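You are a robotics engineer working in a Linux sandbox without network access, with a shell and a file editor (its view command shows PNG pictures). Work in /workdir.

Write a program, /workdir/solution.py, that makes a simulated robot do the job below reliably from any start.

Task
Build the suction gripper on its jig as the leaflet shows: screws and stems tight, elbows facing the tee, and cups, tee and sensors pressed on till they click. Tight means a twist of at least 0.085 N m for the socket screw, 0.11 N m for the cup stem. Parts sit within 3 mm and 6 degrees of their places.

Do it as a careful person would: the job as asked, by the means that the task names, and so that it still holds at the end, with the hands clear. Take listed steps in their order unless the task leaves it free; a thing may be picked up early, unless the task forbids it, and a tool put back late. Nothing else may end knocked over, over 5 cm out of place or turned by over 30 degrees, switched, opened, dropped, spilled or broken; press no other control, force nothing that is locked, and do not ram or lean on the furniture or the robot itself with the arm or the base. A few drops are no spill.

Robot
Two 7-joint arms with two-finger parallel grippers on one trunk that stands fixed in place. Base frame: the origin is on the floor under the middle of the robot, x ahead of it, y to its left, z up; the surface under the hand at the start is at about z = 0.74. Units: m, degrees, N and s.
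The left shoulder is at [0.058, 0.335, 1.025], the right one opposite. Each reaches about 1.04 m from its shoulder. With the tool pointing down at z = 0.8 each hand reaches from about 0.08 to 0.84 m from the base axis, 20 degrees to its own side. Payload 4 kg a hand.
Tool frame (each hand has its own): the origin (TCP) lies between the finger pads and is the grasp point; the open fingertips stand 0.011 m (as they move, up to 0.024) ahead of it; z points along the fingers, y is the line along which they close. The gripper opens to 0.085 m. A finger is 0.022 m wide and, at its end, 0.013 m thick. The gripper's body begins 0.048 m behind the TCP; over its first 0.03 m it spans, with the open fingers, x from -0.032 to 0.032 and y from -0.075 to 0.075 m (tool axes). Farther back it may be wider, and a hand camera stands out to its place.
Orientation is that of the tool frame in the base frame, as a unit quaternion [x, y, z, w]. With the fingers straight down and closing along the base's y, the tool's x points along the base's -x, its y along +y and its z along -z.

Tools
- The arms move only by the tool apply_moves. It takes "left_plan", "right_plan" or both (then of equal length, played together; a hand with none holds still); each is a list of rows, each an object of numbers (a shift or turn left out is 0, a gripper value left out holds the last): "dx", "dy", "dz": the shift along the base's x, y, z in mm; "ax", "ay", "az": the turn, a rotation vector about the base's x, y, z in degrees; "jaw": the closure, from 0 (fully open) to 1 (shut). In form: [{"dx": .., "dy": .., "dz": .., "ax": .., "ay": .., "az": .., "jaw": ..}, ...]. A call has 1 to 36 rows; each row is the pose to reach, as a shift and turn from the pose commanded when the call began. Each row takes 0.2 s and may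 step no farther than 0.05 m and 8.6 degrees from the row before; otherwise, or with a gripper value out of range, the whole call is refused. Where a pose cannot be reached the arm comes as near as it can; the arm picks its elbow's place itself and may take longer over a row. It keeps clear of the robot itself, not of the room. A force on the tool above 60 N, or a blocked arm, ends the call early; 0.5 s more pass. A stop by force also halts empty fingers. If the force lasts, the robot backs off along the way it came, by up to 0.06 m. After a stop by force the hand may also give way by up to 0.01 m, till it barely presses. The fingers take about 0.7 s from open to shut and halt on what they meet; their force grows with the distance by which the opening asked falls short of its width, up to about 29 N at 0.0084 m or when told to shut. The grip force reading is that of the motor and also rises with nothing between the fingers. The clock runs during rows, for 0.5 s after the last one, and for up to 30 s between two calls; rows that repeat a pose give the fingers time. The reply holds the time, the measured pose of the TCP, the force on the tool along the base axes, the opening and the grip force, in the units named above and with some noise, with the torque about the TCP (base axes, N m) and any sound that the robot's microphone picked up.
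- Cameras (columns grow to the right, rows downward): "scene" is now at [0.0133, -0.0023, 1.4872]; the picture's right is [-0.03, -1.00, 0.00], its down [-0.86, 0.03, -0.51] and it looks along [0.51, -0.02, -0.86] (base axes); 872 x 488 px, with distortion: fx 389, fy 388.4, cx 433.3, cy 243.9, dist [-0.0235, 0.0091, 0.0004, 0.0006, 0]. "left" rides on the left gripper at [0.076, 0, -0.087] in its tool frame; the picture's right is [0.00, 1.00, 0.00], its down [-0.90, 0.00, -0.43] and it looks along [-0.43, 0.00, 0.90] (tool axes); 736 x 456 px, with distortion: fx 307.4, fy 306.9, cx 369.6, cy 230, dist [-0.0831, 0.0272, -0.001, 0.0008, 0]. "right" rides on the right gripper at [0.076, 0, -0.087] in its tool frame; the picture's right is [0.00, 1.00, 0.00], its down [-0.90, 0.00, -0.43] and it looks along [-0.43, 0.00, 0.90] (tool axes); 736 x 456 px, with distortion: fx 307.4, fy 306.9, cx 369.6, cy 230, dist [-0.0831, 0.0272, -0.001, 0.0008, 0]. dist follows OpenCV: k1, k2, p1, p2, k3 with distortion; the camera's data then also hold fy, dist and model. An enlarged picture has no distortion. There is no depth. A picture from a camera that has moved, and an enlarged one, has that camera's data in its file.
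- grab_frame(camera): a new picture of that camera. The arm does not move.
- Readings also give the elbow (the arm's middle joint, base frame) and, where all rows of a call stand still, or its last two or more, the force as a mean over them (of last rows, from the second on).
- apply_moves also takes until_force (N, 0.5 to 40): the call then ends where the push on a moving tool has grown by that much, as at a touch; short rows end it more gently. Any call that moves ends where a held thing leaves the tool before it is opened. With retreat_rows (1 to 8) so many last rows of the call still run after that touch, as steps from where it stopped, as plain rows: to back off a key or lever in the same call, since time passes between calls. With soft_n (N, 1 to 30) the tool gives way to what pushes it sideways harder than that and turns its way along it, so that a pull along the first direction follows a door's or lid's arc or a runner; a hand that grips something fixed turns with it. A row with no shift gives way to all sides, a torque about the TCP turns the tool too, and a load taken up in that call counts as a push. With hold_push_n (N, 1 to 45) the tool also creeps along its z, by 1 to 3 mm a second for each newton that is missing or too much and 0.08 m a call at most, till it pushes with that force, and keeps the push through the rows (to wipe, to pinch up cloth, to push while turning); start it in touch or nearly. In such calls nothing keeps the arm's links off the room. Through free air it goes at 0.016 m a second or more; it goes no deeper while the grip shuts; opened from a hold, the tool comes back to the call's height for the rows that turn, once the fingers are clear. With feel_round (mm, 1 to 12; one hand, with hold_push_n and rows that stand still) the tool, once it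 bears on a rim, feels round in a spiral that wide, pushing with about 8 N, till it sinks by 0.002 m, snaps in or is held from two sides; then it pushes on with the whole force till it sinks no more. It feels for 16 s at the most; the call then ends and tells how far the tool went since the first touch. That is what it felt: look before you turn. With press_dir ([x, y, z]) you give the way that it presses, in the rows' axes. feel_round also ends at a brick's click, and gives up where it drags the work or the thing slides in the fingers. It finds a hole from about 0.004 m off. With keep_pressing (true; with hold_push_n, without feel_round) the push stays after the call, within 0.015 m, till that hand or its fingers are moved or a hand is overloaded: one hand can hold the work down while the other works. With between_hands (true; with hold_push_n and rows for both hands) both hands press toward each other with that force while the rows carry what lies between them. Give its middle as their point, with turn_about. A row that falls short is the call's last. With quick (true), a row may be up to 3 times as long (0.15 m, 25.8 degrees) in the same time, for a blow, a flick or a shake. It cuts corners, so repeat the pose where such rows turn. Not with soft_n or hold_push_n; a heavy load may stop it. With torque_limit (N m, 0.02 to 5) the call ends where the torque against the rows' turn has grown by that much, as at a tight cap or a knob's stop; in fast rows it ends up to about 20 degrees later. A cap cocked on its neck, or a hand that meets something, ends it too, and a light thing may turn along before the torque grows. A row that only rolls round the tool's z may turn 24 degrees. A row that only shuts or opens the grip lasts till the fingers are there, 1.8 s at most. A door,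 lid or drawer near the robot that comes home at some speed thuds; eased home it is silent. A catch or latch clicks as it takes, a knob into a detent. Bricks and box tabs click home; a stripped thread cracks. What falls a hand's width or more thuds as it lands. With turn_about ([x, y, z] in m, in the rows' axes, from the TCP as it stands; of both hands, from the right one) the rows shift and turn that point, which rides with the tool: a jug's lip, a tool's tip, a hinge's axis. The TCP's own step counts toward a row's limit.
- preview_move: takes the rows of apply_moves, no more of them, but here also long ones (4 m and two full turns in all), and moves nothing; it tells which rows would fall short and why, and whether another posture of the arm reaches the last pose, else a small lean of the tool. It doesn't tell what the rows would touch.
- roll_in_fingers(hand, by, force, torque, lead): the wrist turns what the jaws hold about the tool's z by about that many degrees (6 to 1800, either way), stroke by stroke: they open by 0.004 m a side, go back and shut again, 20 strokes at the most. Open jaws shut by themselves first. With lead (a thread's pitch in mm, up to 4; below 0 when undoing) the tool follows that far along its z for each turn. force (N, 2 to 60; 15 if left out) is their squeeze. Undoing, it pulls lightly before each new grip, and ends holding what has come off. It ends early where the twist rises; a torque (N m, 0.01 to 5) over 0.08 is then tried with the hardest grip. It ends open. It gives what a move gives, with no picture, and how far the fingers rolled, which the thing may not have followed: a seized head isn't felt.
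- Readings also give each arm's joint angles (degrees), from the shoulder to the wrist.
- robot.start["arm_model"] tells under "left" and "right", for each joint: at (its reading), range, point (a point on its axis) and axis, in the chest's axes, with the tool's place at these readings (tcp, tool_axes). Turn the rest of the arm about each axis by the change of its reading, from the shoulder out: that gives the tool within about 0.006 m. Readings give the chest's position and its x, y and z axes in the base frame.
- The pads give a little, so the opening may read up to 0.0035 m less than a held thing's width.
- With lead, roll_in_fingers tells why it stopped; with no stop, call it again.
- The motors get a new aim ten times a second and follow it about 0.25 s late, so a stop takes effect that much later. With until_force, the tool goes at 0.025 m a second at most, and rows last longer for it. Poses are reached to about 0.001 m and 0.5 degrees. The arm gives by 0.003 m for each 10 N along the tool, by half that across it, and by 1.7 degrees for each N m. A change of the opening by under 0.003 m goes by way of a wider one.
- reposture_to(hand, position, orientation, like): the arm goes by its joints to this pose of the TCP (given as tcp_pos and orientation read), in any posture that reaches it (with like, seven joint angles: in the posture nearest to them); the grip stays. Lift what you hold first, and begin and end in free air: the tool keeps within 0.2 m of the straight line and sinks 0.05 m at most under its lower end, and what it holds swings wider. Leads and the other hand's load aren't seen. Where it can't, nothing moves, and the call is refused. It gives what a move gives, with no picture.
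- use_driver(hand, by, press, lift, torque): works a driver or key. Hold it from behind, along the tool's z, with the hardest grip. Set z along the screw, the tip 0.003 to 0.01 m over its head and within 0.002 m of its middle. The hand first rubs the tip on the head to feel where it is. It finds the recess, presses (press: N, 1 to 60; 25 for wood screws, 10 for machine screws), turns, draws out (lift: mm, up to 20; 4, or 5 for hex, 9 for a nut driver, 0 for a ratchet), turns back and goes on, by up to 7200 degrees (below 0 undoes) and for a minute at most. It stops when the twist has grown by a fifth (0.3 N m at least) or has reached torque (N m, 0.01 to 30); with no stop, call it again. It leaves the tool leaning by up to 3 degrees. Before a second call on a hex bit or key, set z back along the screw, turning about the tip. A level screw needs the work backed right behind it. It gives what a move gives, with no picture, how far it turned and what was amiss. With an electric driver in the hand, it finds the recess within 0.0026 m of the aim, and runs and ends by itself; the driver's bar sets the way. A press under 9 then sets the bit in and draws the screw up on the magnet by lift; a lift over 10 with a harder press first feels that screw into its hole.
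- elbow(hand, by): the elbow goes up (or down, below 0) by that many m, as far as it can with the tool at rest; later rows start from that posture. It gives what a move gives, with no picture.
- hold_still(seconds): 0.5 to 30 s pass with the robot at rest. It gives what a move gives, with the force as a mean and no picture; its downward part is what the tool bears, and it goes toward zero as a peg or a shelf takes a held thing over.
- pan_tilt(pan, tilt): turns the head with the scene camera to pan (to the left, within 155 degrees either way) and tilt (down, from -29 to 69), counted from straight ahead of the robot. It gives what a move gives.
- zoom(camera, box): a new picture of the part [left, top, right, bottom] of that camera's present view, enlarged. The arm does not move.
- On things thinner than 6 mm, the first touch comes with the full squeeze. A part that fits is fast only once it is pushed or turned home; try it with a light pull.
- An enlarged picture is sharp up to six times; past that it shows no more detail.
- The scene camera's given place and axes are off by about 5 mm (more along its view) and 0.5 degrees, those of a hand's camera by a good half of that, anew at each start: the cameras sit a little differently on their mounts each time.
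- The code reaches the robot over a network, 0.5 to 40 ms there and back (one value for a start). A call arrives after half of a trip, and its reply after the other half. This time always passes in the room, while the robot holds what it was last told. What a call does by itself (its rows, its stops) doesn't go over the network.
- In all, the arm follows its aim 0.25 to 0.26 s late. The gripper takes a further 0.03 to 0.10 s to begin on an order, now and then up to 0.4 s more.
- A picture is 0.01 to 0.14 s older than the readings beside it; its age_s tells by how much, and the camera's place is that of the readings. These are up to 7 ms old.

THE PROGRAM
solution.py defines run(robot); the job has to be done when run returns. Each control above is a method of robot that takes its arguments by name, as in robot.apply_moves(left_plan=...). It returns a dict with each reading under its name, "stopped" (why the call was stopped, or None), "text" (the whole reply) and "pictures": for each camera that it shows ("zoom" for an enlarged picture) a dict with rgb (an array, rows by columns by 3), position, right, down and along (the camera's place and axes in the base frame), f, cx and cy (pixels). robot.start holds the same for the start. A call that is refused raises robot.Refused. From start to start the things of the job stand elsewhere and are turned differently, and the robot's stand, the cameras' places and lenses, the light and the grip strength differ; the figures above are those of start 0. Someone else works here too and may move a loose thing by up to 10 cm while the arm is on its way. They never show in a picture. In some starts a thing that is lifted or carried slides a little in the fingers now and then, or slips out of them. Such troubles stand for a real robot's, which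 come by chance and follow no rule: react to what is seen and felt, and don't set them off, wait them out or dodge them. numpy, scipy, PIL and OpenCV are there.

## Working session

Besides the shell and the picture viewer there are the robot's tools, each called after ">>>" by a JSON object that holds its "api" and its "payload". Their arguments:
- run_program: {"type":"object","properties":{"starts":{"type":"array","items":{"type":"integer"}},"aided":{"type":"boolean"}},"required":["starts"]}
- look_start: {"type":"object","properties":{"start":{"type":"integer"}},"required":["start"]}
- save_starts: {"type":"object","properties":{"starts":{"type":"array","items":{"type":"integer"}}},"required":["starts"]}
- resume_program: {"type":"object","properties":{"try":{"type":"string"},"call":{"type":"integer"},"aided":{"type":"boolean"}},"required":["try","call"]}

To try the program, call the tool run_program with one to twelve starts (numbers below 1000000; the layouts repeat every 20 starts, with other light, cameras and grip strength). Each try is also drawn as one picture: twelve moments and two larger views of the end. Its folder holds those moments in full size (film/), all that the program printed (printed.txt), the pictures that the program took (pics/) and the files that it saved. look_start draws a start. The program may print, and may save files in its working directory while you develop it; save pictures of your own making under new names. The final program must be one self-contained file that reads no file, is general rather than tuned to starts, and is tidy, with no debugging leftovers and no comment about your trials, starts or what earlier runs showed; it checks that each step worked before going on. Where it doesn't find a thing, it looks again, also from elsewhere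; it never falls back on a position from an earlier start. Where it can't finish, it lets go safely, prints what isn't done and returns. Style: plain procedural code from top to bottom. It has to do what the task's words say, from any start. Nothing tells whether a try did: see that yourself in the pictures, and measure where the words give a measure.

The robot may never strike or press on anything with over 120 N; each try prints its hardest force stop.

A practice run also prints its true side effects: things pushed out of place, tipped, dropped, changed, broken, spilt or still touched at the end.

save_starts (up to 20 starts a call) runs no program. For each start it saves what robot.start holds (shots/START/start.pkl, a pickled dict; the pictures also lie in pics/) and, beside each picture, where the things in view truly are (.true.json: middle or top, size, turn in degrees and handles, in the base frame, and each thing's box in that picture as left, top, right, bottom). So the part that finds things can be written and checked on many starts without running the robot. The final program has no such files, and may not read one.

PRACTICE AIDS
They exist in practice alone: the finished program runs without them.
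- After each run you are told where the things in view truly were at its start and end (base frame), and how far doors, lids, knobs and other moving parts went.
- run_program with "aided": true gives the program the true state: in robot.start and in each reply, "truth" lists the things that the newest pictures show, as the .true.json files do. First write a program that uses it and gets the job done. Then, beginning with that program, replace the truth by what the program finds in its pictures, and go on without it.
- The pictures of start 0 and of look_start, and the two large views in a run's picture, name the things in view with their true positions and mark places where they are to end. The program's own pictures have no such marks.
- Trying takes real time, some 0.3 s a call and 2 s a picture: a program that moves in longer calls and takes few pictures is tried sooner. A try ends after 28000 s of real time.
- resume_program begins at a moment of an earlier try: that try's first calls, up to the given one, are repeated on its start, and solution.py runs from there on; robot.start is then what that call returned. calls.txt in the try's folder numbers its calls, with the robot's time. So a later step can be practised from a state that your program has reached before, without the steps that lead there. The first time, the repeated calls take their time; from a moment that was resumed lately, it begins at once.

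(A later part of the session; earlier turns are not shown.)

```bash
cd /workdir; python3 dev/ev.py 025 2>&1 | cut -c1-400
```

```text
/workdir/dev/ev.py:22: SyntaxWarning: invalid escape sequence '\['
  for k,v in (('left the tool','LEFT'),('< look.*False','lookF'),('> search','search'),('> push_out','PUSH'),('FORCED','F!'),('FAILED','FAILED'),('< examine = \[0\.','exF'),('> hand_over','ho'),('< hand_over = False','hoF'),('> set_down','sd'),('tighten = False','TIGHTF'),('choose_grip.*= None','gripNone'),('feel_round','feel'),('start_thread.*False','threadF'),('till_click.*False','clickF'),('see
025_start28 1645s bl:66 do1:33 do2:22 ba:23 sc1:121[LEFT,202°] sc2:130[LEFT,206°] st1:90[-8°] st2:205[F!,LEFT,insF,search,ho,-8°] el1:229[F!,insF,unseen,search,sd,search] el2:44 sp1:98[F!,insF,unseen,search] sp2:27 cu1:156[F!,insF,unseen2,search,sd,search] cu2:145[F!,insF,search,sd,search] te:47 se1:31 se2:148[F!,insF,search,ho] | The gripper is built.
025_start29 1902s bl:80[feel,3tries] do1:37 do2:22 ba:23 sc1:149[202°] sc2:142[208°] st1:524[F!,insF,search,exF14,FAILED] st2:96[-5°] el2:167[F!,insF,search,sd,search] sp2:47 cu2:27 te:52[2tries] se1:259[F!,insF,search,sd,search,ho,clickF,2tries] se2:250[F!,insF,search,sd,search,ho] | Not done: stem 1 is not built in; elbow 1 is not built in; spacer 1 is not built in; cup 1 is not built in
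025_start30 1700s bl:554[F!2,insF,unseen2,search,sd,search,pickF,sd,search,lookF,pickF,search,sd,search,pickF9,sd,search,sd,search] do1:85[F!,insF,unseen2,search] do2:58[F!,insF,search,exF] ba:981[F!,insF,search,F!,insF,unseen2,search,pickF,search2,exF16,FAILED] | Not done: bar is not built in; screw 1 is not built in; screw 2 is not built in; stem 1 is not built in; stem 2 is not built in; elbow 
025_start31 1879s bl:63 do1:37 do2:21 ba:24 sc1:122[2tries,LEFT,206°] sc2:192[204°] st1:235[F!,insF,unseen2,search,ho,-6°] st2:341[F!,insF,search,exF5,ho,-6°] el1:27 el2:27 sp1:28 sp2:24 cu1:25 cu2:511[F!,insF,search,exF13,sd,search,3tries] te:47 se1:32 se2:94[F!,insF,unseen2,search] | The gripper is built.
025_start32 2454s bl:293[F!,insF,unseen2,search,exF,sd,search,F!,insF,search] do1:528[sd,search,sd,search,sd,search,sd,search,sd,search,sd,search,sd,search,sd,search,ho,F!,insF,search,FAILED] do2:231[F!,insF,search,gripNone,PUSH,search,gripNone,PUSH,search,sd,search,ho] ba:472[F!,insF,unseen2,search,sd,search,sd,search,sd,search,F!,insF,search,LEFT,F!,insF,search] sc1:181[gripNone,PUSH,search,grip
025_start33 2175s bl:67 do1:34 do2:23 ba:23 sc1:131[209°] sc2:144[207°] st1:258[F!,insF,search,sd,search,ho,-1°] st2:532[F!,insF,search,exF14,FAILED] el1:34 sp1:142[thud,F!,insF,search,sd,search] cu1:36 te:102[F!,insF,search] se1:250[F!,insF,unseen2,search,exF3] se2:357[F!,insF,search,LEFT,feel,clickF2,4tries,insF,sd,search,exF2,ho] | Not done: stem 2 is not built in; elbow 2 is not built in; spac
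025_start34 2701s bl:63 do1:37 do2:22 ba:23 sc1:126[LEFT,206°] sc2:139[LEFT,210°] st1:223[F!,insF,search,ho,2tries,-9°] st2:170[F!,insF,search,-9°] el1:93[F!,insF,search] el2:29 sp1:211[thud,F!,insF,search,exF,sd,search,sd,search] sp2:115[F!,insF,search,sd,search] cu1:96[F!,insF,unseen2,search] cu2:123[F!,insF,search,sd,search] te:554[F!,insF,unseen2,search,exF10,FAILED] se1:430[thud,F!,insF,searc
025_start35 2643s bl:66 do1:37 do2:23 ba:24 sc1:140[206°] sc2:122[71°] st1:349[F!,insF,search,sd,search,ho,insF,sd,search,ho,-8°] st2:158[F!,insF,search,0°] el1:99[thud,F!,insF,search] el2:31 sp1:257[thud,F!,insF,search,exF2,sd,search,sd,search] sp2:115[F!,insF,search,sd,search] cu1:23 cu2:201[F!,insF,search,sd,search,sd,search] te:434[F!,insF,search,sd,search,exF,ho,insF,sd,search,exF,sd,search,h
025_start36 1374s bl:148[F!,insF,search,F!,insF,search] do1:195[F!,insF,search,sd,search,lookF,pickF,search,sd,search,ho] do2:175[F!,insF,search,pickF,search,ho] ba:820[F!,insF,search2,thud,exF4,search,exF4,FAILED] | Not done: bar is not built in; screw 1 is not built in; screw 2 is not built in; stem 1 is not built in; stem 2 is not built in; elbow 1 is not built in; elbow 2 is not built in; spac
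025_start37 1900s bl:306[F!,insF,search,F!,insF,search2,LEFT,exF,sd,search] do1:541[F!,insF,search,exF2,sd,search,ho,insF,sd,search,exF,sd,search,exF,sd,search,exF,sd,search,exF,ho,FAILED,sd] do2:62[F!,insF,unseen2,search] ba:968[F!,insF,search,sd,search,LEFT,F!,insF,search,pickF,search,pickF,search,pickF,search,sd,search,sd,search,sd,search,sd,search,pickF3,sd,search,pickF,sd,search,sd,search,sd,
025_start38 1226s bl:157[F!,insF,search,F!,insF,search,2tries] do1:524[F!,insF,search,exF21,FAILED] do2:523[F!,insF,search,sd,search,ho,insF,sd,search,sd,search,sd,search,sd,search,sd,search,sd,search,sd,search,FAILED] | Not done: dowel 1 is not built in; dowel 2 is not built in; bar is not built in; screw 1 is not built in; screw 2 is not built in; stem 1 is not built in; stem 2 is not built in; 
025_start39 1744s bl:62 do1:33 do2:23 ba:23 sc1:136[208°] sc2:113[LEFT,203°] st1:96[2tries,-5°] st2:86[-7°] el1:94[thud,F!,insF,unseen,search] el2:59[lookF,pickF,search] sp1:137[thud,F!,insF,search,sd,search] sp2:174[F!,insF,unseen,search,sd,search,sd,search] cu1:113[F!,insF,search,sd,search] cu2:144[thud,F!,insF,unseen2,search,sd,search] te:130[F!,insF,search] se1:32 se2:260[F!,insF,search,ho,ins
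```

```bash
cd /workdir; cat src/a_geometry.py src/b_parts.py
```

```text
"""Builds the suction gripper on its jig, in the order of the leaflet.

Lengths are in mm, angles in degrees, and a pose is a 4 x 4 matrix in the base frame.
A part's own frame has its origin in the middle of its foot and z up, as it sits when built in.
"""
import collections
import functools
import itertools

import cv2
import numpy as np
from scipy import ndimage
from scipy.spatial.transform import Rotation

inv = np.linalg.inv
norm = np.linalg.norm


# ---------------------------------------------------------------- poses

def pose(x=0.0, y=0.0, z=0.0, yaw=0.0, pitch=0.0, roll=0.0):
    result = np.eye(4)
    result[:3, :3] = Rotation.from_euler("ZYX", [yaw, pitch, roll], degrees=True).as_matrix()
    result[:3, 3] = x, y, z
    return result


def nudged(start, shift=(0, 0, 0), turn=(0, 0, 0)):
    """The pose shifted, and turned about its own origin, both along the outer axes."""
    result = start.copy()
    result[:3, :3] = Rotation.from_rotvec(np.radians(turn)).as_matrix() @ start[:3, :3]
    result[:3, 3] += shift
    return result


def at_height(start, z):
    return nudged(start, (0, 0, z - start[2, 3]))


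def turn_between(start, end):
    return np.degrees(Rotation.from_matrix(end[:3, :3] @ start[:3, :3].T).as_rotvec())


def carried(frame, points):
    return np.asarray(points, float) @ frame[:3, :3].T + frame[:3, 3]


def unit(vectors):
    return vectors / np.maximum(norm(vectors, axis=-1, keepdims=True), 1e-9)


def heading(vector):
    return np.degrees(np.arctan2(vector[1], vector[0]))


def angle_between(a, b):
    return np.degrees(np.arccos(np.clip(unit(np.asarray(a, float)) @ unit(np.asarray(b, float)), -1, 1)))


def lean(frame):
    return angle_between(frame[:3, 2], (0, 0, 1))


def wrapped(angle, period=360.0):
    return (angle + period / 2) % period - period / 2


# ---------------------------------------------------------------- shapes
# A shape is a set of convex bodies: "planes" bound them, "skin" holds points on them
# (place, normal, colour) and "edges" holds points on their edges (place, direction,
# the normals of the two faces, and whether the edge shows only as an outline).

SIDES = 20
PLAIN, DARK, RED, GREEN, BLUE, BRASS, ORANGE = range(7)
NOTHING = dict(planes=np.zeros((0, SIDES + 2, 4)), edges=np.zeros((0, 13)), skin=np.zeros((0, 7)),
               corners=np.zeros((0, 3)))


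def spaced(a, b, step):
    count = max(int(norm(np.subtract(b, a)) / step + 0.5), 1)
    return a + np.outer((np.arange(count) + 0.5) / count, np.subtract(b, a))


def around(count, radius, z):
    angles = np.arange(count) * 2 * np.pi / count
    return np.c_[radius * np.cos(angles), radius * np.sin(angles), np.full(count, z)]


def rows_of(*columns):
    count = max(len(column) for column in columns if np.ndim(column) == 2)
    return np.hstack([np.broadcast_to(column, (count, np.shape(column)[-1])) for column in columns])


def bounds(lower, upper):
    sides = unit(np.cross(np.roll(lower, -1, 0) - lower, upper - lower))
    planes = np.vstack([np.c_[sides, (sides * lower).sum(1)], [0, 0, -1, -lower[0, 2]], [0, 0, 1, upper[0, 2]]])
    return np.pad(planes, ((0, SIDES - len(lower)), (0, 0)), mode="edge")


def prism(lower, upper, colour=PLAIN, step=None):
    """The body between two level polygons."""
    planes = bounds(lower, upper)
    step = step or np.clip(np.ptp(np.vstack([lower, upper]), axis=0).max() / 50, 0.8, 4.0)
    edges, skin = [], []
    for i in range(len(lower)):
        j = (i + 1) % len(lower)
        for a, b, other in ((lower[i], lower[j], (0, 0, -1)), (upper[i], upper[j], (0, 0, 1)),
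                            (lower[j], upper[j], planes[j, :3])):
            edges.append(rows_of(spaced(a, b, step), unit(b - a), planes[i, :3], other, [0]))
        for a, b in zip(spaced(lower[i], lower[j], 4 * step), spaced(upper[i], upper[j], 4 * step)):
            skin.append(rows_of(spaced(a, b, 4 * step), planes[i, :3], [colour]))
            for rim, level, facing in ((a, lower, -1), (b, upper, 1)):
                skin.append(rows_of([0.7 * rim + 0.3 * level.mean(0)], (0, 0, facing), [colour]))
    return dict(planes=planes[None], edges=np.vstack(edges), skin=np.vstack(skin), corners=np.vstack([lower, upper]))


def box(x0, x1, y0, y1, z0, z1, colour=PLAIN, step=None):
    corners = np.array([[x0, y0], [x1, y0], [x1, y1], [x0, y1]], float)
    return prism(rows_of(corners, [z0]), rows_of(corners, [z1]), colour, step)


def turned(*profile, step=0.8):
    """A round body from its profile, foot first: (radius, height), with a colour wherever a new one begins."""
    points = np.array([point[:2] for point in profile], float)
    normals = np.vstack([(0, -1), unit(np.diff(points, axis=0))[:, ::-1] * (1, -1), (0, 1)])
    planes, edges, skin, corners, colour = [], [], [], [], PLAIN
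    for i, (radius, z) in enumerate(points):
        count = int(2 * np.pi * radius / step)
        soft = normals[i] @ normals[i + 1] > 0.5 and not (i and len(profile[i]) > 2)
        colour = profile[i][2] if len(profile[i]) > 2 else colour
        edges.append(rows_of(around(count, radius, z), np.cross((0, 0, 1), around(count, 1, 0)),
                             around(count, *normals[i]), around(count, *normals[i + 1]), [soft]))
        corners.append(around(8, radius, z))
        if i in (0, len(points) - 1):
            skin.append(rows_of(around(12, 0.8 * radius, z), (0, 0, 1 if i else -1), [colour]))
        if i + 1 < len(points) and points[i + 1, 1] > z:
            planes.append(bounds(around(SIDES, radius, z), around(SIDES, *points[i + 1])))
            faces = around(96, *normals[i + 1])[1::2]
            slope = unit(points[i + 1] - points[i])
            for point in spaced(points[i], points[i + 1], step):
                edges.append(rows_of(around(48, *point), around(48, *slope), faces, np.roll(faces, 1, 0), [1]))
            for point in spaced(points[i], points[i + 1], 4 * step):
                skin.append(rows_of(around(12, *point), around(12, *normals[i + 1]), [colour]))
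    return dict(planes=np.array(planes), edges=np.vstack(edges), skin=np.vstack(skin), corners=np.vstack(corners))


def circle(x, y, z, radius, facing=1, step=1.0):
    """The rim of a hole, or a mark, on a face that looks up (1) or down (-1)."""
    count = int(2 * np.pi * radius / step)
    return dict(NOTHING, edges=rows_of(around(count, radius, z) + (x, y, 0), np.cross((0, 0, 1), around(count, 1, 0)),
                                       (0, 0, facing), (0, 0, facing), [0]))


def lines(facing, step, *ends):
    """Straight marks that show from the side that they face."""
    return dict(NOTHING, edges=np.vstack([rows_of(spaced(a, b, step), unit(np.subtract(b, a)), facing, facing, [0])
                                          for a, b in ends]))


def joined(*shapes):
    return {key: np.concatenate([shape[key] for shape in (NOTHING, *shapes)]) for key in NOTHING}


def placed(shape, frame):
    turn, shift = frame[:3, :3].T, frame[:3, 3]
    normals = shape["planes"][..., :3] @ turn
    edges, skin = shape["edges"], shape["skin"]
    return dict(planes=np.dstack([normals, shape["planes"][..., 3] + normals @ shift]),
                edges=np.c_[edges[:, :3] @ turn + shift, (edges[:, 3:12].reshape(-1, 3) @ turn).reshape(-1, 9),
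                            edges[:, 12]],
                skin=np.c_[skin[:, :3] @ turn + shift, skin[:, 3:6] @ turn, skin[:, 6]],
                corners=shape["corners"] @ turn + shift)


def in_sight(points, eye, planes):
    """Tells for each point whether no body stands between it and the eye."""
    if not len(planes) or not len(points):
        return np.ones(len(points), bool)
    flat = planes.reshape(-1, 4).astype(np.float32)
    at_point = points.astype(np.float32) @ flat[:, :3].T - flat[:, 3] + 0.2
    at_eye = flat[:, :3] @ eye.astype(np.float32) - flat[:, 3]
    fall = at_point - at_eye
    crossing = at_point / np.where(fall == 0, np.float32(1e-6), fall)
    shape = (len(points), *planes.shape[:2])
    enters = np.where(fall > 0, crossing, np.float32(0)).reshape(shape).max(2)
    leaves = np.where(fall <= 0, crossing, np.float32(1)).reshape(shape).min(2)
    return ~(np.maximum(enters, 0) < np.minimum(leaves, 1)).any(1)


def outline(shape, frame, eye, screen=NOTHING, most=500):
    """The shape's edges that the eye can see when it stands at this pose, in the shape's frame."""
    edges = shape["edges"]
    own_eye = carried(inv(frame), eye)
    ray = own_eye - edges[:, :3]
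    first, second = (ray * edges[:, 6:9]).sum(1) > 0, (ray * edges[:, 9:12]).sum(1) > 0
    edges = thinned(edges[np.where(edges[:, 12] > 0, first ^ second, first | second)], most)
    edges = edges[in_sight(edges[:, :3], own_eye, shape["planes"])]
    return edges[in_sight(carried(frame, edges[:, :3]), eye, screen["planes"]), :6]


def thinned(rows, most):
    return rows if len(rows) <= most else rows[np.linspace(0, len(rows) - 1, most).astype(int)]


def gaps(points, planes):
    """How far each point is from the bodies at least; below 0 where it is inside one."""
    result = np.full(len(points), np.inf)
    points = np.asarray(points, np.float32).T
    for body in planes.astype(np.float32):
        result = np.minimum(result, (body[:, :3] @ points - body[:, 3:]).max(0))
    return result


def middle(shape):
    return (shape["edges"][:, :3].min(0) + shape["edges"][:, :3].max(0)) / 2


def grid(radius, step):
    """Level shifts that fill a disc."""
    ticks = np.arange(-int(radius / step), int(radius / step) + 1) * step
    shifts = np.array(np.meshgrid(ticks, ticks, [0.0])).reshape(3, -1).T
    return shifts[norm(shifts, axis=1) <= radius]



# ---------------------------------------------------------------- the parts and the bench

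def both(make):
    return joined(make(-1), make(1))


def sideways(shape, z, yaw=0):
    return placed(shape, pose(z=z, yaw=yaw, pitch=90))


TRAY_SLOTS = {"dowel 1": (-82.5, -54, 5), "dowel 2": (-27.5, -54, 5), "screw 1": (-82.5, 0, 5), "screw 2": (-82.5, 54, 5),
              "stem 1": (-27.5, 0, 7), "stem 2": (-27.5, 54, 7), "sensor 1": (27.5, 0, 7), "sensor 2": (27.5, 54, 7),
              "tee": (82, -40, 7, 90), "key": (88, 56, 14)}

SHAPES = dict(
    block=joined(box(-26, 26, -22, 22, 0, 40), circle(0, 0, 0, 10.3, -1),
                 both(lambda s: joined(circle(18 * s, 0, 40, 3.3), circle(0, 14 * s, 40, 4.4)))),
    dowel=joined(turned((2.9, 0), (3.9, 1.4), (3.9, 22.6), (2.9, 24)),
                 circle(0, 0, 0, 2.9, -1, 0.5), circle(0, 0, 24, 2.9, 1, 0.5)),
    bar=joined(box(-100, 100, -21.8, 21.8, 0, 8, RED, 0.8),
               *(circle(s * x, s * y, 8, r, 1, 1.5) for s in (-1, 1) for x, y, r in
                 ((18, 0, 3.5), (0, 14, 4.4), (55, 0, 4.28), (55, 0, 7.8), (87, 0, 4.28))), circle(0, 0, 8, 4.28, 1, 1.5)),
    screw=joined(turned((2.4, 0, DARK), (2.9, 0.8), (2.9, 14), (4.8, 14), (4.8, 19.7), (4.5, 20)),
                 circle(0, 0, 20, 3.1, 1, 0.8)),
    stem=joined(turned((2.8, 0), (4, 1.2), (4, 8)), prism(around(6, 9.75, 8), around(6, 9.75, 20)),
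                turned((4.44, 20), (4.44, 48.5), (3.3, 50)), circle(0, 0, 50, 2.9, 1, 0.6)),
    elbow=joined(turned((8.4, 0, DARK), (8.85, 0.5), (8.85, 12.6), (8.5, 13)), circle(0, 0, 13, 4.9), circle(0, 0, 0, 4.9, -1),
                 sideways(turned((5.8, 6, DARK), (5.8, 19.5), (5.95, 19.7, BLUE), (5.95, 22.5)), 6.5)),
    spacer=joined(turned((7.6, 0, BRASS), (7.92, 0.5), (7.92, 9.5), (7.6, 10)), circle(0, 0, 10, 7.6), circle(0, 0, 0, 7.6, -1),
                  circle(0, 0, 10, 5.1), circle(0, 0, 0, 5.1, -1)),
    cup=turned((8, 0, GREEN), (8, 7.6), (7, 8), (9.4, 10.6), (7, 13.5), (10.75, 17.8)),
    tee=joined(turned((2.5, 0), (3.8, 1.2), (3.8, 8), (7, 8, DARK), (7, 35.3), (6.4, 36)), both(lambda s: sideways(
        turned((5.8, 4, DARK), (5.8, 11.9), (5.9, 12, BLUE), (5.9, 14), (3, 14, PLAIN), (3, 30.7)), 25.8, 90 + 90 * s))),
    sensor=turned((2.9, 0), (3.9, 1.2), (3.9, 7.4), (5.95, 7.4), (5.95, 40.8, ORANGE), (5.95, 52.4), (5.4, 53)),
    jig=joined(box(-94.8, 94.8, -59.8, 59.8, 0, 15.6), turned((16, 15.6), (16, 41.6)), box(-8.5, 8.5, -5.8, 5.8, 42, 61.5)),
    tray=joined(box(-105, 105, -80, 80, 0, 14),
                *(circle(x, y, 14, 4.3, 1, 2) for x, y, *_ in TRAY_SLOTS.values())),
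    key=joined(turned((9, 0), (9, 34), (4, 34), (4, 86), step=2), box(-12, 12, -40, 40, 85, 105)),
    rest=joined(box(-80, 80, -25, 25, 0, 4), both(lambda s: box(70 * s - 4, 70 * s + 4, -25, 25, 4, 16))),
    leaflet=placed(joined(box(0, 4, -210, 210, 0, 300), box(-0.6, 0, -177, -63, 31, 56, RED),
                          box(-0.3, 0, -174, -66, 9, 78, DARK)), pose(z=4, pitch=30)),
    neighbour=joined(box(-140, 60, -700, -440, 0, 14), box(60, 260, -700, -460, 0, 75)))

# grip: height of the fingertips over the foot; closings: the step between the directions to grip it from;
# period: the turn that leaves it the same; entry, seat: height of its foot over the table where it first meets
# its counterpart, and when home; inside: the depth at which it has found its way in;
# fallen, propped: how it may come to lie, flat or against something, as (tilt, turn about its own axis).
Part = collections.namedtuple("Part", "grip closings period entry seat inside fallen propped")


def tilts(angles, spins=(0,)):
    return list(itertools.product(angles, spins))


ASLANT = (15, 30, 45, 60, 75, 105, 120, 135, 150, 165)
PARTS = dict(
    block=Part(22, 90, 180, 62, 42, 18, [(90, 0), (90, 90), (180, 0)], tilts((20, 45, 70, 110, 135, 160), (0, 90))),
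    dowel=Part(14.5, 15, 15, 82, 70, 9, [(90, 0)], tilts(ASLANT[:5])),
    bar=Part(1.3, 180, 180, 94, 82, 10, [(4.5, 0), (9, 0)], tilts((14, 21, 28, 35)) + tilts((15, 30, 50, 70, 90), [90])),
    screw=Part(14.5, 15, 15, 90, 76, 5, [(82, 0), (180, 0)], tilts(ASLANT)),
    stem=Part(28, 15, 15, 90, 82.5, 1.8, [(90, 30), (98, 30)], tilts(ASLANT, [30])),
    elbow=Part(1.5, 90, 360, 133, 102.5, 4, [(90, 90)], tilts((30, 60), (0, 90, 180)) + tilts([90], (45, 70, 135))),
    spacer=Part(1.5, 15, 15, 133, 115.5, 4, [(90, 0)], tilts((22, 45, 68))),
    cup=Part(3, 15, 15, 133, 125.5, 1.8, [(80, 0), (180, 0)], tilts((25, 50, 105, 130, 155))),
    tee=Part(21, 180, 180, 90, 82, 1.8, [(90, 90), (180, 0)], tilts((45, 70, 90, 110, 140), (50, 70, 90, 110, 130))),
    sensor=Part(34, 15, 15, 90, 82, 1.8, [(90, 0), (180, 0)], tilts(ASLANT)))
ROUND = ("dowel", "screw", "spacer", "cup", "sensor")
PINS = ("dowel", "screw", "stem", "tee", "sensor")
CLICKING = ("cup", "tee", "sensor")
FASTENED = ("screw", "stem", *CLICKING)

# length: how far it screws in; strokes: the long turns that run it down; tight: the twist in N m that the job asks for.
Thread = collections.namedtuple("Thread", "length strokes tight")
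THREADS = dict(screw=Thread(5.5, 6, 0.085), stem=Thread(3.7, 3, 0.11))

# The leaflet's steps: each part with its seat (x, y, turn) on the assembly.
STEPS = {"block": (0, 0, 0), "dowel 1": (0, -14, 0), "dowel 2": (0, 14, 0), "bar": (0, 0, 0),
         "screw 1": (-18, 0, 0), "screw 2": (18, 0, 0), "stem 1": (-55, 0, 0), "stem 2": (55, 0, 0),
         "elbow 1": (-55, 0, 0), "elbow 2": (55, 0, 180), "spacer 1": (-55, 0, 0), "spacer 2": (55, 0, 0),
         "cup 1": (-55, 0, 0), "cup 2": (55, 0, 0), "tee": (0, 0, 0), "sensor 1": (-87, 0, 0), "sensor 2": (87, 0, 0)}
LOOSE = ("bar", "block", "cup 1", "cup 2", "elbow 1", "elbow 2", "spacer 1", "spacer 2")
TABLE = 740.0

STATE = {}
THINGS = {}
BODIES = {}
LAST_SEEN = {}
BUILT = []
FLAWS = []


def kind_of(name):
    return name.split()[0]


def put(name, frame):
    """Notes where a thing is."""
    body = placed(SHAPES[kind_of(name)], frame)
    centre = carried(frame, middle(SHAPES[kind_of(name)]))
    THINGS[name], LAST_SEEN[name] = frame, centre
    BODIES[name] = dict(body, centre=centre, radius=norm(body["corners"] - centre, axis=1).max())


def forget(name):
    THINGS.pop(name, None)
    BODIES.pop(name, None)


def seat_of(name, height=0.0):
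    """The part's pose when it is built in, or that far over it."""
    x, y, yaw = STEPS[name]
    return STATE["assembly"] @ pose(x, y, PARTS[kind_of(name)].seat + height, yaw)


def note_assembly(frame):
    """Notes where the spigot is and how the parts on it are turned."""
    STATE["assembly"] = pose(*frame[:2, 3], TABLE, heading(frame[:3, 0]))
    put("jig", pose(*frame[:2, 3], TABLE, heading(THINGS["jig"][:3, 0])))
    for name in BUILT:
        put(name, seat_of(name))


def others(point, radius, without=()):
    """The bodies of the things near a point, to hide what lies behind them."""
    return dict(NOTHING, planes=np.concatenate([NOTHING["planes"]] + [
        body["planes"] for name, body in BODIES.items()
        if name not in without and norm(body["centre"] - point) < radius + body["radius"]]))


def distance(shape, frame, body):
    points = carried(frame, thinned(shape["edges"], 700)[:, :3])
    return min(gaps(points, body["planes"]).min(),
               gaps(carried(inv(frame), thinned(body["edges"], 500)[:, :3]), shape["planes"]).min())


def apart_from_things(shape, frame, without, enough):
    """How near the shape at this pose comes to a thing, up to enough."""
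    bodies = [body for name, body in BODIES.items() if name not in without]
    for body, rough in zip(bodies, gaps(carried(inv(frame), [body["centre"] for body in bodies]), shape["planes"])):
        if rough - body["radius"] < enough:
            enough = min(enough, distance(shape, frame, body))
    return enough


def clearance(shape, frame, without=(), enough=12.0):
    """How near the shape at this pose comes to the table or to a thing on it, up to enough."""
    return apart_from_things(shape, frame, without, min(carried(frame, shape["corners"])[:, 2].min() - TABLE, enough))


def resting(kind, point, yaw=0, tilt=0, spin=0):
    """The part's pose when it lies like that with its middle over a point of a level surface."""
    frame = pose(yaw=yaw, pitch=tilt) @ pose(yaw=spin)
    centre = carried(frame, middle(SHAPES[kind]))
    return nudged(frame, np.subtract(point, (*centre[:2], carried(frame, SHAPES[kind]["corners"])[:, 2].min())))


def ways_to_rest(kind, attitude, step):
    """The part's poses on a level surface in this attitude, turned every way, with its middle over the origin."""
    period = 360 if attitude[0] % 180 else 1 if kind in ROUND else 60 if kind == "stem" else PARTS[kind].period
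    return [resting(kind, (0, 0, 0), yaw, *attitude) for yaw in np.arange(0, period, step)]


def free_places(kind, points):
    """The places over and under these points where such a part may have come to rest."""
    points = points * (1, 1, 0) + (0, 0, TABLE)
    planes = others(points.mean(0), np.ptp(points, axis=0).max() + 100)["planes"]
    places = [points[gaps(points + (0, 0, 5), planes) > 0.5]] + [points + (0, 0, 16)] * (kind == "bar")
    for name, height in (("jig", 16), ("tray", 14), ("rest", 4), ("block", 40), ("bar", 8)):
        if name in THINGS:
            flat = points + (0, 0, THINGS[name][2, 3] + height - TABLE)
            borne = gaps(flat - (0, 0, 2), BODIES[name]["planes"]) < 0
            places.append(flat[borne & (gaps(flat + (0, 0, 5), planes) > 0.5)])
    for name, slot in TRAY_SLOTS.items():
        place = carried(THINGS["tray"], [slot[:3]])
        if kind_of(name) == kind and name not in THINGS and norm((points - place)[:, :2], axis=1).min() < 5:
            places.append(place + grid(2, 1))
    return np.vstack(places)
```

```bash
cd /workdir; cat src/c_vision.py src/d_arms.py
```

```text
# ---------------------------------------------------------------- finding shapes in pictures

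HUES = {RED: (5, 20, 0.4), GREEN: (140, 40, 0.3), BLUE: (213, 25, 0.42), BRASS: (40, 35, 0.2), ORANGE: (26, 18, 0.45)}


def project(picture, points):
    local = carried(inv(picture["camera"]), points)
    return local[..., :2] / np.maximum(local[..., 2:], 1.0) * picture["f"] + picture["centre"]


def sampled(image, pixels, border=cv2.BORDER_CONSTANT):
    pixels = np.clip(pixels, -9999, 9999).astype(np.float32)
    return cv2.remap(image, pixels[..., 0], pixels[..., 1], cv2.INTER_LINEAR, borderMode=border)


def pixels_per_mm(picture, point):
    return picture["f"] / max(carried(inv(picture["camera"]), point)[2], 1.0)


def drawn(picture, edges, frame):
    """Where these edges fall in the picture, and their directions there."""
    pixels = project(picture, carried(frame, edges[:, :3]))
    return pixels, unit(project(picture, carried(frame, edges[:, :3] + 0.1 * edges[:, 3:6])) - pixels)


def within(picture, pixels, margin=4):
    return ((pixels > margin) & (pixels < np.array(picture["rgb"].shape[1::-1]) - margin)).all(-1)


def tones(picture):
    if "tones" not in picture:
        picture["tones"] = cv2.GaussianBlur(np.sqrt(picture["rgb"].astype(np.float32) + 4), (0, 0), 1.0)
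    return picture["tones"]


def edge_field(picture):
    """For each pixel, the doubled direction of the edge there, weak ones counting almost as strong ones."""
    if "field" not in picture:
        across, along = (cv2.Sobel(tones(picture), cv2.CV_32F, *order) / 8 for order in ((1, 0), (0, 1)))
        field = np.dstack([(across ** 2 - along ** 2).sum(2), 2 * (across * along).sum(2)])
        strength = np.sqrt(norm(field, axis=2, keepdims=True)) + 1e-6
        picture["field"] = field / (strength * (strength + 0.25))
    return picture["field"]


def colour_map(picture, colour):
    """How well each pixel fits that colour, from 0 to 1."""
    if colour not in picture:
        smooth = cv2.GaussianBlur(picture["rgb"].astype(np.float32) / 255, (0, 0), 0.8)
        hue, saturation, value = cv2.split(cv2.cvtColor(smooth, cv2.COLOR_RGB2HSV))
        if colour == DARK:
            match = np.clip((0.55 - value / np.percentile(value, 75)) / 0.15, 0, 1)
        else:
            wanted, width, least = HUES[colour]
            match = np.clip(2 - 2 * abs(wrapped(hue - wanted)) / width, 0, 1) * np.clip((saturation - least) / 0.15, 0, 1)
        picture[colour] = match.astype(np.float32)
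    return picture[colour]


def searched(picture, shape, guesses, shifts, step, screen=NOTHING):
    """How well the shape fits the picture at each shift (rows) of each guess (columns)."""
    eye, view = picture["camera"][:3, 3], inv(picture["camera"])
    centre = carried(guesses[0], middle(shape))
    blur = max(0.5 * step * pixels_per_mm(picture, centre + shifts.mean(0)), 0.7)
    field = cv2.GaussianBlur(edge_field(picture), (0, 0), blur) * np.float32(np.hypot(1, blur / 2))
    cells = np.unique(np.round((shifts - shifts.mean(0)) / (0.25 * norm(centre + shifts.mean(0) - eye))),
                      axis=0, return_inverse=True)[1].ravel()
    scores = np.zeros((len(shifts), len(guesses)))
    for cell in range(cells.max() + 1):
        mean = shifts[cells == cell].mean(0)
        moves = ((shifts[cells == cell] - mean) @ view[:3, :3].T).astype(np.float32)[:, None]

        def swept(points):
            local = carried(view @ frame, points).astype(np.float32) + moves
            return local[..., :2] * (np.float32(picture["f"]) / np.maximum(local[..., 2:], 1)) + picture["centre"]

        for i, guess in enumerate(guesses):
            frame = nudged(guess, mean)
            edges = outline(shape, frame, eye, screen, 140)
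            pixels, directions = drawn(picture, edges, frame)
            edges, directions = edges[within(picture, pixels, -20)], directions[within(picture, pixels, -20)]
            if len(edges) < 10:
                continue
            doubled = np.c_[directions[:, 1] ** 2 - directions[:, 0] ** 2, -2 * directions[:, 0] * directions[:, 1]]
            score = (sampled(field, swept(edges[:, :3])) * doubled).sum((1, 2)) / max(len(edges), 30)
            skin = coloured_skin(shape, frame, eye, screen)
            matches = [sampled(colour_map(picture, colour), swept(skin[skin[:, 6] == colour, :3])).mean(1)
                       for colour in np.unique(skin[:, 6])]
            fit = np.mean(matches, 0) if matches else float((shape["skin"][:, 6] == PLAIN).all())
            scores[cells == cell, i] = score * (0.25 + 0.75 * fit)
    return scores


def coloured_skin(shape, frame, eye, screen):
    own_eye = carried(inv(frame), eye)
    skin = shape["skin"][shape["skin"][:, 6] != PLAIN]
    skin = thinned(skin[(unit(own_eye - skin[:, :3]) * skin[:, 3:6]).sum(1) > 0.25], 60)
    skin = skin[in_sight(skin[:, :3], own_eye, shape["planes"])]
    return skin[in_sight(carried(frame, skin[:, :3]), eye, screen["planes"])]


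def best_of(scores, guesses, shifts):
    shift, guess = np.unravel_index(scores.argmax(), scores.shape)
    return nudged(guesses[guess], shifts[shift]), scores.max()


def peaks(scores, guesses, shifts, apart, count):
    """The best few poses with their scores, no two of them on one level nearer to each other than apart."""
    for _ in range(count):
        yield best_of(scores, guesses, shifts)
        offsets = shifts - shifts[scores.max(1).argmax()]
        scores[(norm(offsets, axis=1) < apart) & (abs(offsets[:, 2]) < 3)] = 0


def best_match(picture, shape, guesses, shifts, step, screen=NOTHING):
    return best_of(searched(picture, shape, guesses, shifts, step, screen), guesses, shifts)


def edge_offsets(picture, pixels, directions, reach):
    """How far beside each pixel the picture has an edge of that direction, and whether it has one."""
    normals = directions[:, ::-1] * (1, -1)
    steps = np.arange(-reach - 2, reach + 2.01, 0.5)
    line = pixels[:, None] + steps[None, :, None] * normals[:, None]
    profile = sum(sampled(tones(picture), line + aside * directions[:, None], cv2.BORDER_REPLICATE)
                  for aside in (-3, -1.5, 0, 1.5, 3)) / 5
    slope = 2 * norm(ndimage.gaussian_filter1d(profile, 1.2, axis=1, order=1, mode="nearest"), axis=2)
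    before, here, after = slope[:, 3:-5], slope[:, 4:-4], slope[:, 5:-3]
    merit = np.where((here >= before) & (here >= after) & (here > 0.07), here / (here + 0.3), 0)
    best = np.argmax(merit * np.exp(-(steps[4:-4] / reach) ** 2), axis=1)
    rows = np.arange(len(pixels))
    before, here, after = before[rows, best], here[rows, best], after[rows, best]
    offsets = steps[4:-4][best] + 0.25 * (before - after) / np.minimum(before - 2 * here + after, -1e-6)
    return offsets, normals, merit[rows, best] * within(picture, pixels)


def fitted(pictures, shape, guess, slack, screen=NOTHING, reach=2.0, prior=None):
    """Moves the shape from the guess on to the edges in the pictures.

    slack holds how far it may be from the prior: three shifts and three turns along the outer axes.
    Gives the pose, and the share of the shape's visible edges that the pictures bear out.
    """
    prior = guess if prior is None else prior
    slack = np.maximum(np.array(slack, float), 1e-3)
    frame, share = guess, 0.0
    for stage in (1.0, 0.6, 0.35, 0.15, 0.0):
        rows, wants, merits, widths = [], [], [], []
        for picture in pictures:
            edges = outline(shape, frame, picture["camera"][:3, 3], screen, 900)
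            pixels, directions = drawn(picture, edges, frame)
            shown = within(picture, pixels)
            if shown.sum() < 6:
                continue
            edges, pixels, directions = edges[shown], pixels[shown], directions[shown]
            points = carried(frame, edges[:, :3])
            scale = pixels_per_mm(picture, points.mean(0))
            width = max(stage * reach * scale, 0.45 * scale, 2.0)
            offsets, normals, merit = edge_offsets(picture, pixels, directions, np.ceil(width))
            pull = np.stack([((project(picture, points + axis * 0.01) - pixels) * normals).sum(1) * 100
                             for axis in np.eye(3)], 1)
            rows.append(np.c_[pull, np.radians(np.cross(points - frame[:3, 3], pull))])
            wants.append(offsets)
            merits.append(merit)
            widths.append(np.full(len(merit), width))
        if not rows:
            return guess, 0.0
        rows, wants, merits, widths = (np.concatenate(item) for item in (rows, wants, merits, widths))
        astray = np.r_[frame[:3, 3] - prior[:3, 3], turn_between(prior, frame)]
        step = np.zeros(6)
        for _ in range(8):
            weights = merits / (1 + (3 * (wants - rows @ step) / widths) ** 2) ** 2 / widths ** 2
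            weights *= min(1.0, 150 / len(weights))
            step = np.linalg.solve(rows.T * weights @ rows + np.diag(slack ** -2),
                                   rows.T * weights @ wants - astray / slack ** 2)
        frame = nudged(frame, step[:3], step[3:])
        share = float(np.mean(np.minimum(merits * 2.5, 1) * (np.abs(wants - rows @ step) < widths - 0.9)))
    return frame, share


# ---------------------------------------------------------------- the arms

HANDS = ("left", "right")
SIDE = dict(left=1, right=-1)
OTHER = dict(left="right", right="left")
WIDE = 85.0
TRAVEL = 965.0
AIMS = {}


def act(control, **arguments):
    reply = getattr(STATE["robot"], control)(**arguments)
    if "left_tcp_pos" in reply:
        STATE["reading"] = reply
    for line in reply["text"].splitlines():
        if "heard" in line and ("snap" in line or "click" in line):
            STATE["clicked"] = True
    return reply


def reading(hand, name):
    return np.array(STATE["reading"][f"{hand}_{name}"], float)


def measured(hand):
    result = pose(*reading(hand, "tcp_pos") * 1000)
    result[:3, :3] = Rotation.from_quat(reading(hand, "orientation")).as_matrix()
    return result


def note_aim(hand, aim=None, doubt=None):
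    """Keeps track of the pose last commanded, which lies nearer to the truth than a reading does.

    After a stop it is only known from the readings; doubt is its variance in square mm.
    """
    now = measured(hand)
    if aim is None or norm(now[:3, 3] - aim[:3, 3]) > 5 or norm(turn_between(now, aim)) > 2:
        AIMS[hand] = now, 0.4
    else:
        doubt = AIMS[hand][1] if doubt is None else doubt
        gain = doubt / (doubt + 0.6)
        AIMS[hand] = nudged(aim, gain * (now[:3, 3] - aim[:3, 3])), doubt * (1 - gain)


def tool(hand):
    """The best estimate of the tool's pose."""
    aim, doubt = AIMS[hand]
    now = measured(hand)
    return nudged(now, (aim[:3, 3] - now[:3, 3]) * 0.4 / (doubt + 0.6))


def opening(hand):
    return float(reading(hand, "opening")) * 1000


def downward(x, y, z, yaw):
    return pose(x, y, z, yaw, 180)


def tool_yaw(frame):
    return heading(frame[:3, 1]) - 90


def tip(width):
    """How far the fingertips stand ahead of the tool's origin at this opening."""
    return np.sqrt(57.15 ** 2 - (width / 2 - 5.9) ** 2) - 32.77


def rectangle(x, inner, outer, z):
    return np.array([[-x, inner, z], [x, inner, z], [x, outer, z], [-x, outer, z]], float)


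@functools.lru_cache
def gripper(width):
    """The hand as a shape in its tool frame."""
    inner, end = width / 2, tip(width)
    finger = joined(box(-11, 11, inner, inner + 14, end - 8, end),
                    prism(rectangle(11, inner, inner + 36, end - 32), rectangle(11, inner, inner + 14, end - 8)),
                    prism(rectangle(20, inner, 79, -35), rectangle(20, inner, inner + 36, max(end - 31, -34))),
                    box(-20, 20, inner, 79, -48, -35))
    return joined(finger, placed(finger, pose(yaw=180)), box(-38, 38, -76, 76, -140, -48),
                  box(-55, -38, -40, 40, -140, -55), box(38, 100, -22, 22, -140, -82), box(-55, 55, -55, 55, -290, -140))


def fingers(width):
    """The two fingers alone, which is all of the hand that can hide things from its camera."""
    return dict(NOTHING, planes=gripper(round(width, 1))["planes"][:8])


def jaw(width):
    return float(np.clip((85.3 - width) / 85.7, 0, 1))


def posture(hand, goal, margin=8):
    """Joint angles for the pose with the elbow up, the arm off the trunk and a margin for the last joint, or None."""
    model = STATE["robot"].start["arm_model"][hand]
    joints = np.array(model["point"]) * 1000
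    upper, fore = norm(joints[3] - joints[1]), norm(joints[5] - joints[3])
    shoulder = joints[1] + np.array(STATE["robot"].start["chest position"]) * 1000
    wrist = goal[:3, 3] - goal[:3, 2] * norm(np.array(model["tcp"]) * 1000 - joints[5])
    span, trunk = wrist - shoulder, 120 + 0.7 * max(-SIDE[hand] * wrist[1] - 100, 0)
    if wrist[0] < trunk or not abs(upper - fore) + 1 < norm(span) < upper + fore - 12:
        return None
    bend = 180 - np.degrees(np.arccos((upper ** 2 + fore ** 2 - span @ span) / (2 * upper * fore)))
    lift = np.degrees(np.arcsin(fore * np.sin(np.radians(bend)) / norm(span)))
    limits = np.array(model["range"]) + np.outer((4, 4, 4, 2, 4, 4, margin), (1, -1))
    for swivel in (20, 35, 5, 50, -10):
        arm = Rotation.from_euler("ZYZ", [heading(span), angle_between(span, (0, 0, 1)), -SIDE[hand] * swivel],
                                  degrees=True) * Rotation.from_euler("y", -lift, degrees=True)
        rest = (arm * Rotation.from_euler("y", bend, degrees=True)).inv() * Rotation.from_matrix(goal[:3, :3])
        angles = np.r_[arm.as_euler("ZYZ", degrees=True), bend, rest.as_euler("ZYZ", degrees=True) + (0, 0, 180)]
        angles = wrapped(angles * (-SIDE[hand], 1, SIDE[hand], 1, SIDE[hand], 1, SIDE[hand]))
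        if (angles > limits[:, 0]).all() and (angles < limits[:, 1]).all():
            return angles
    return None


def row(shift=(0, 0, 0), turn=(0, 0, 0), width=None):
    result = dict(zip(("dx", "dy", "dz", "ax", "ay", "az"), map(float, (*shift, *turn))))
    return result if width is None else dict(result, jaw=jaw(width))


def play(hand, rows, **options):
    reply = act("apply_moves", **{f"{hand}_plan": rows}, **options)
    last = [rows[-1][key] for key in ("dx", "dy", "dz", "ax", "ay", "az")]
    if reply["stopped"] or {"hold_push_n", "turn_about"} & set(options):
        note_aim(hand)
    elif any(last):
        note_aim(hand, nudged(AIMS[hand][0], last[:3], last[3:]))
    return reply


def route(start, goal, step=40.0, spin=0.0):
    """The poses on the straight way to the goal. A wide spin tells which way round to turn."""
    spin = spin + turn_between(nudged(start, turn=(0, 0, spin)), goal)[2] if abs(spin) > 90 else 0.0
    rest = turn_between(nudged(start, turn=(0, 0, spin)), goal)
    shift = goal[:3, 3] - start[:3, 3]
    count = int(max(norm(shift) / step, (abs(spin) + norm(rest)) / 8.2)) + 1
    return [nudged(nudged(start, turn=(0, 0, spin * part)), shift * part, rest * part)
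            for part in np.arange(1, count + 1) / count]


def follow(hand, poses, width=None, **options):
    """Moves the tool through the poses till it is stopped or falls short, and gives the last reply."""
    poses = list(poses)
    while True:
        start, rows = AIMS[hand][0], []
        while poses and len(rows) < 36 and norm(turn_between(start, poses[0])) < 170:
            frame = poses.pop(0)
            rows.append(row(frame[:3, 3] - start[:3, 3], turn_between(start, frame), width))
        reply = play(hand, rows, **options)
        if reply["stopped"] or not poses or not arrived(hand, frame, 5, 2):
            return reply


def glide(hand, *stations, width=None, step=40.0, **options):
    """Moves the tool straight from station to station."""
    poses = []
    for start, goal in zip((AIMS[hand][0], *stations), stations):
        poses += route(start, goal, step) + [goal] * ("until_force" not in options)
    return follow(hand, poses, width, **options)


def arrived(hand, goal, shift=3.0, turn=2.0):
    return norm(tool(hand)[:3, 3] - goal[:3, 3]) < shift and norm(turn_between(tool(hand), goal)) < turn


def swing(hand, goal):
    """Rises and goes through free air by the joints, which also brings the elbow back to its place."""
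    angles = posture(hand, goal)
    rise(hand)
    if tool(hand)[2, 3] < TRAVEL - 40:
        return False
    try:
        act("reposture_to", hand=hand, position=(goal[:3, 3] / 1000).tolist(),
            orientation=Rotation.from_matrix(goal[:3, :3]).as_quat().tolist(),
            **({} if angles is None else dict(like=angles.tolist())))
        note_aim(hand, goal, 0.0)
    except STATE["robot"].Refused:
        glide(hand, goal)
    return arrived(hand, goal, 30, 15)


def aloft(hand, frame):
    """The pose at the height for travel, drawn in toward the robot as far as the arm's reach demands."""
    frame = at_height(frame, max(TRAVEL, frame[2, 3]))
    inward = unit(np.array([60, 335 * SIDE[hand], frame[2, 3]]) - frame[:3, 3])
    nearer = (nudged(frame, inward * step) for step in range(0, 91, 15))
    return next((near for near in nearer if posture(hand, near, 0) is not None), frame)


def rise(hand):
    """Lifts the tool to the height for travel; if the arm is in its own way, then farther out and upright."""
    start = tool(hand)
    for goal in (start, downward(start[0, 3] + 40, *start[1:3, 3], tool_yaw(start))):
        if tool(hand)[2, 3] < TRAVEL - 10:
            glide(hand, aloft(hand, goal))


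def park(hand):
    goal = downward(370, 450 * SIDE[hand], 980, 30 * SIDE[hand])
    if not arrived(hand, goal, 10, 10):
        swing(hand, goal)


def travel(hand, goal, width):
    """Brings the empty hand to a pose from above, with the other hand out of the way."""
    park(OTHER[hand])
    if swing(hand, aloft(hand, goal)):
        glide(hand, goal, width=width)
    return arrived(hand, goal)


def set_opening(hand, width):
    """Opens or shuts the fingers; 0 gives the hardest grip."""
    play(hand, [row(width=width if width else -1)])
    return opening(hand)


# ---------------------------------------------------------------- the cameras

NOMINAL_MOUNT = pose(76, 0, -87, pitch=-25.52) @ pose(yaw=90)
MOUNTS = dict(left=NOMINAL_MOUNT, right=NOMINAL_MOUNT, scene=np.eye(4))
FINGER_MARKS = ((11, 1.52, -25, 11, 1.52, 4), (11, 6.55, -25, 11, 6.55, 4), (11, 1.5, -26.5, 11, 7, -26.5),
                (-11, 0, -20, -11, 0, 2), (-6, 0, 11, 6, 0, 11))


def camera_pose(data):
    result = np.eye(4)
    result[:3] = np.c_[data["right"], data["down"], data["along"], np.array(data["position"]) * 1000]
    return result


def photo(camera, point=None, span=None):
    """A picture without distortion; with a point, enlarged till it shows about span mm from top to bottom there."""
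    lens = STATE["robot"].start["pictures"][camera]
    size = np.array(lens["rgb"].shape[1::-1], float)
    middle, half = size / 2, size / 2
    if point is not None:
        local = carried(inv(tool(camera) @ MOUNTS[camera] if camera in HANDS else camera_pose(lens)), point)
        aside = local[:2] / local[2]
        half = size / 2 * np.clip(span / local[2] * lens["f"] / size[1], 1 / 6, 1)
        middle = aside * (1 + lens.get("dist", [0])[0] * min(aside @ aside, 1)) * lens["f"] + (lens["cx"], lens["cy"])
        middle = np.clip(middle, half, size - half)
    data = act("zoom", camera=camera, box=[*(middle - half).tolist(), *(middle + half).tolist()])["pictures"]["zoom"]
    picture = dict(rgb=np.asarray(data["rgb"]), f=data["f"], centre=np.array([data["cx"], data["cy"]]), source=camera,
                   hands={hand: measured(hand) for hand in HANDS})
    if camera not in HANDS:
        return dict(picture, camera=MOUNTS[camera] @ camera_pose(data))
    holder = camera_pose(data) @ inv(NOMINAL_MOUNT)
    holder = nudged(holder, (tool(camera)[:3, 3] - holder[:3, 3]) * 0.7, turn_between(holder, tool(camera)) / 2)
    return dict(picture, tool=holder, camera=holder @ MOUNTS[camera], opening=opening(camera))


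def hiding(picture, point, without=(), radius=120):
    """What may stand in the way in this picture of the place."""
    near = others(point, radius, without)
    hand = picture["source"]
    return joined(near, placed(fingers(picture["opening"]), picture["tool"])) if hand in HANDS else near


def calibrate(hand):
    """Finds where the hand's camera really sits, from the edges of the open fingers in its pictures."""
    inner = opening(hand) / 2
    marks = both(lambda s: lines((1, 0, -1), 1.0, *(((x0, s * (inner + y0), z0), (x1, s * (inner + y1), z1))
                 for x0, y0, z0, x1, y1, z1 in FINGER_MARKS)))
    lens = pose(*NOMINAL_MOUNT[:3, 3])
    marks = placed(marks, inv(lens))
    pictures = [dict(photo(hand, carried(tool(hand), (4, side * (inner + 3), -8)), 42), camera=NOMINAL_MOUNT)
                for side in (-1, 1)]
    shifts = np.vstack([grid(11, 0.8) + (0, 0, z) for z in np.arange(-14, 14.1, 0.8)])
    scores = sum(searched(picture, marks, [lens], shifts, 0.8) for picture in pictures)
    seen, share = fitted(pictures, marks, nudged(lens, shifts[scores.argmax()]), (4, 4, 4, 0.3, 0.3, 0.3),
                         reach=1.0, prior=lens)
    MOUNTS[hand] = lens @ inv(seen) @ NOMINAL_MOUNT
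    return share
```

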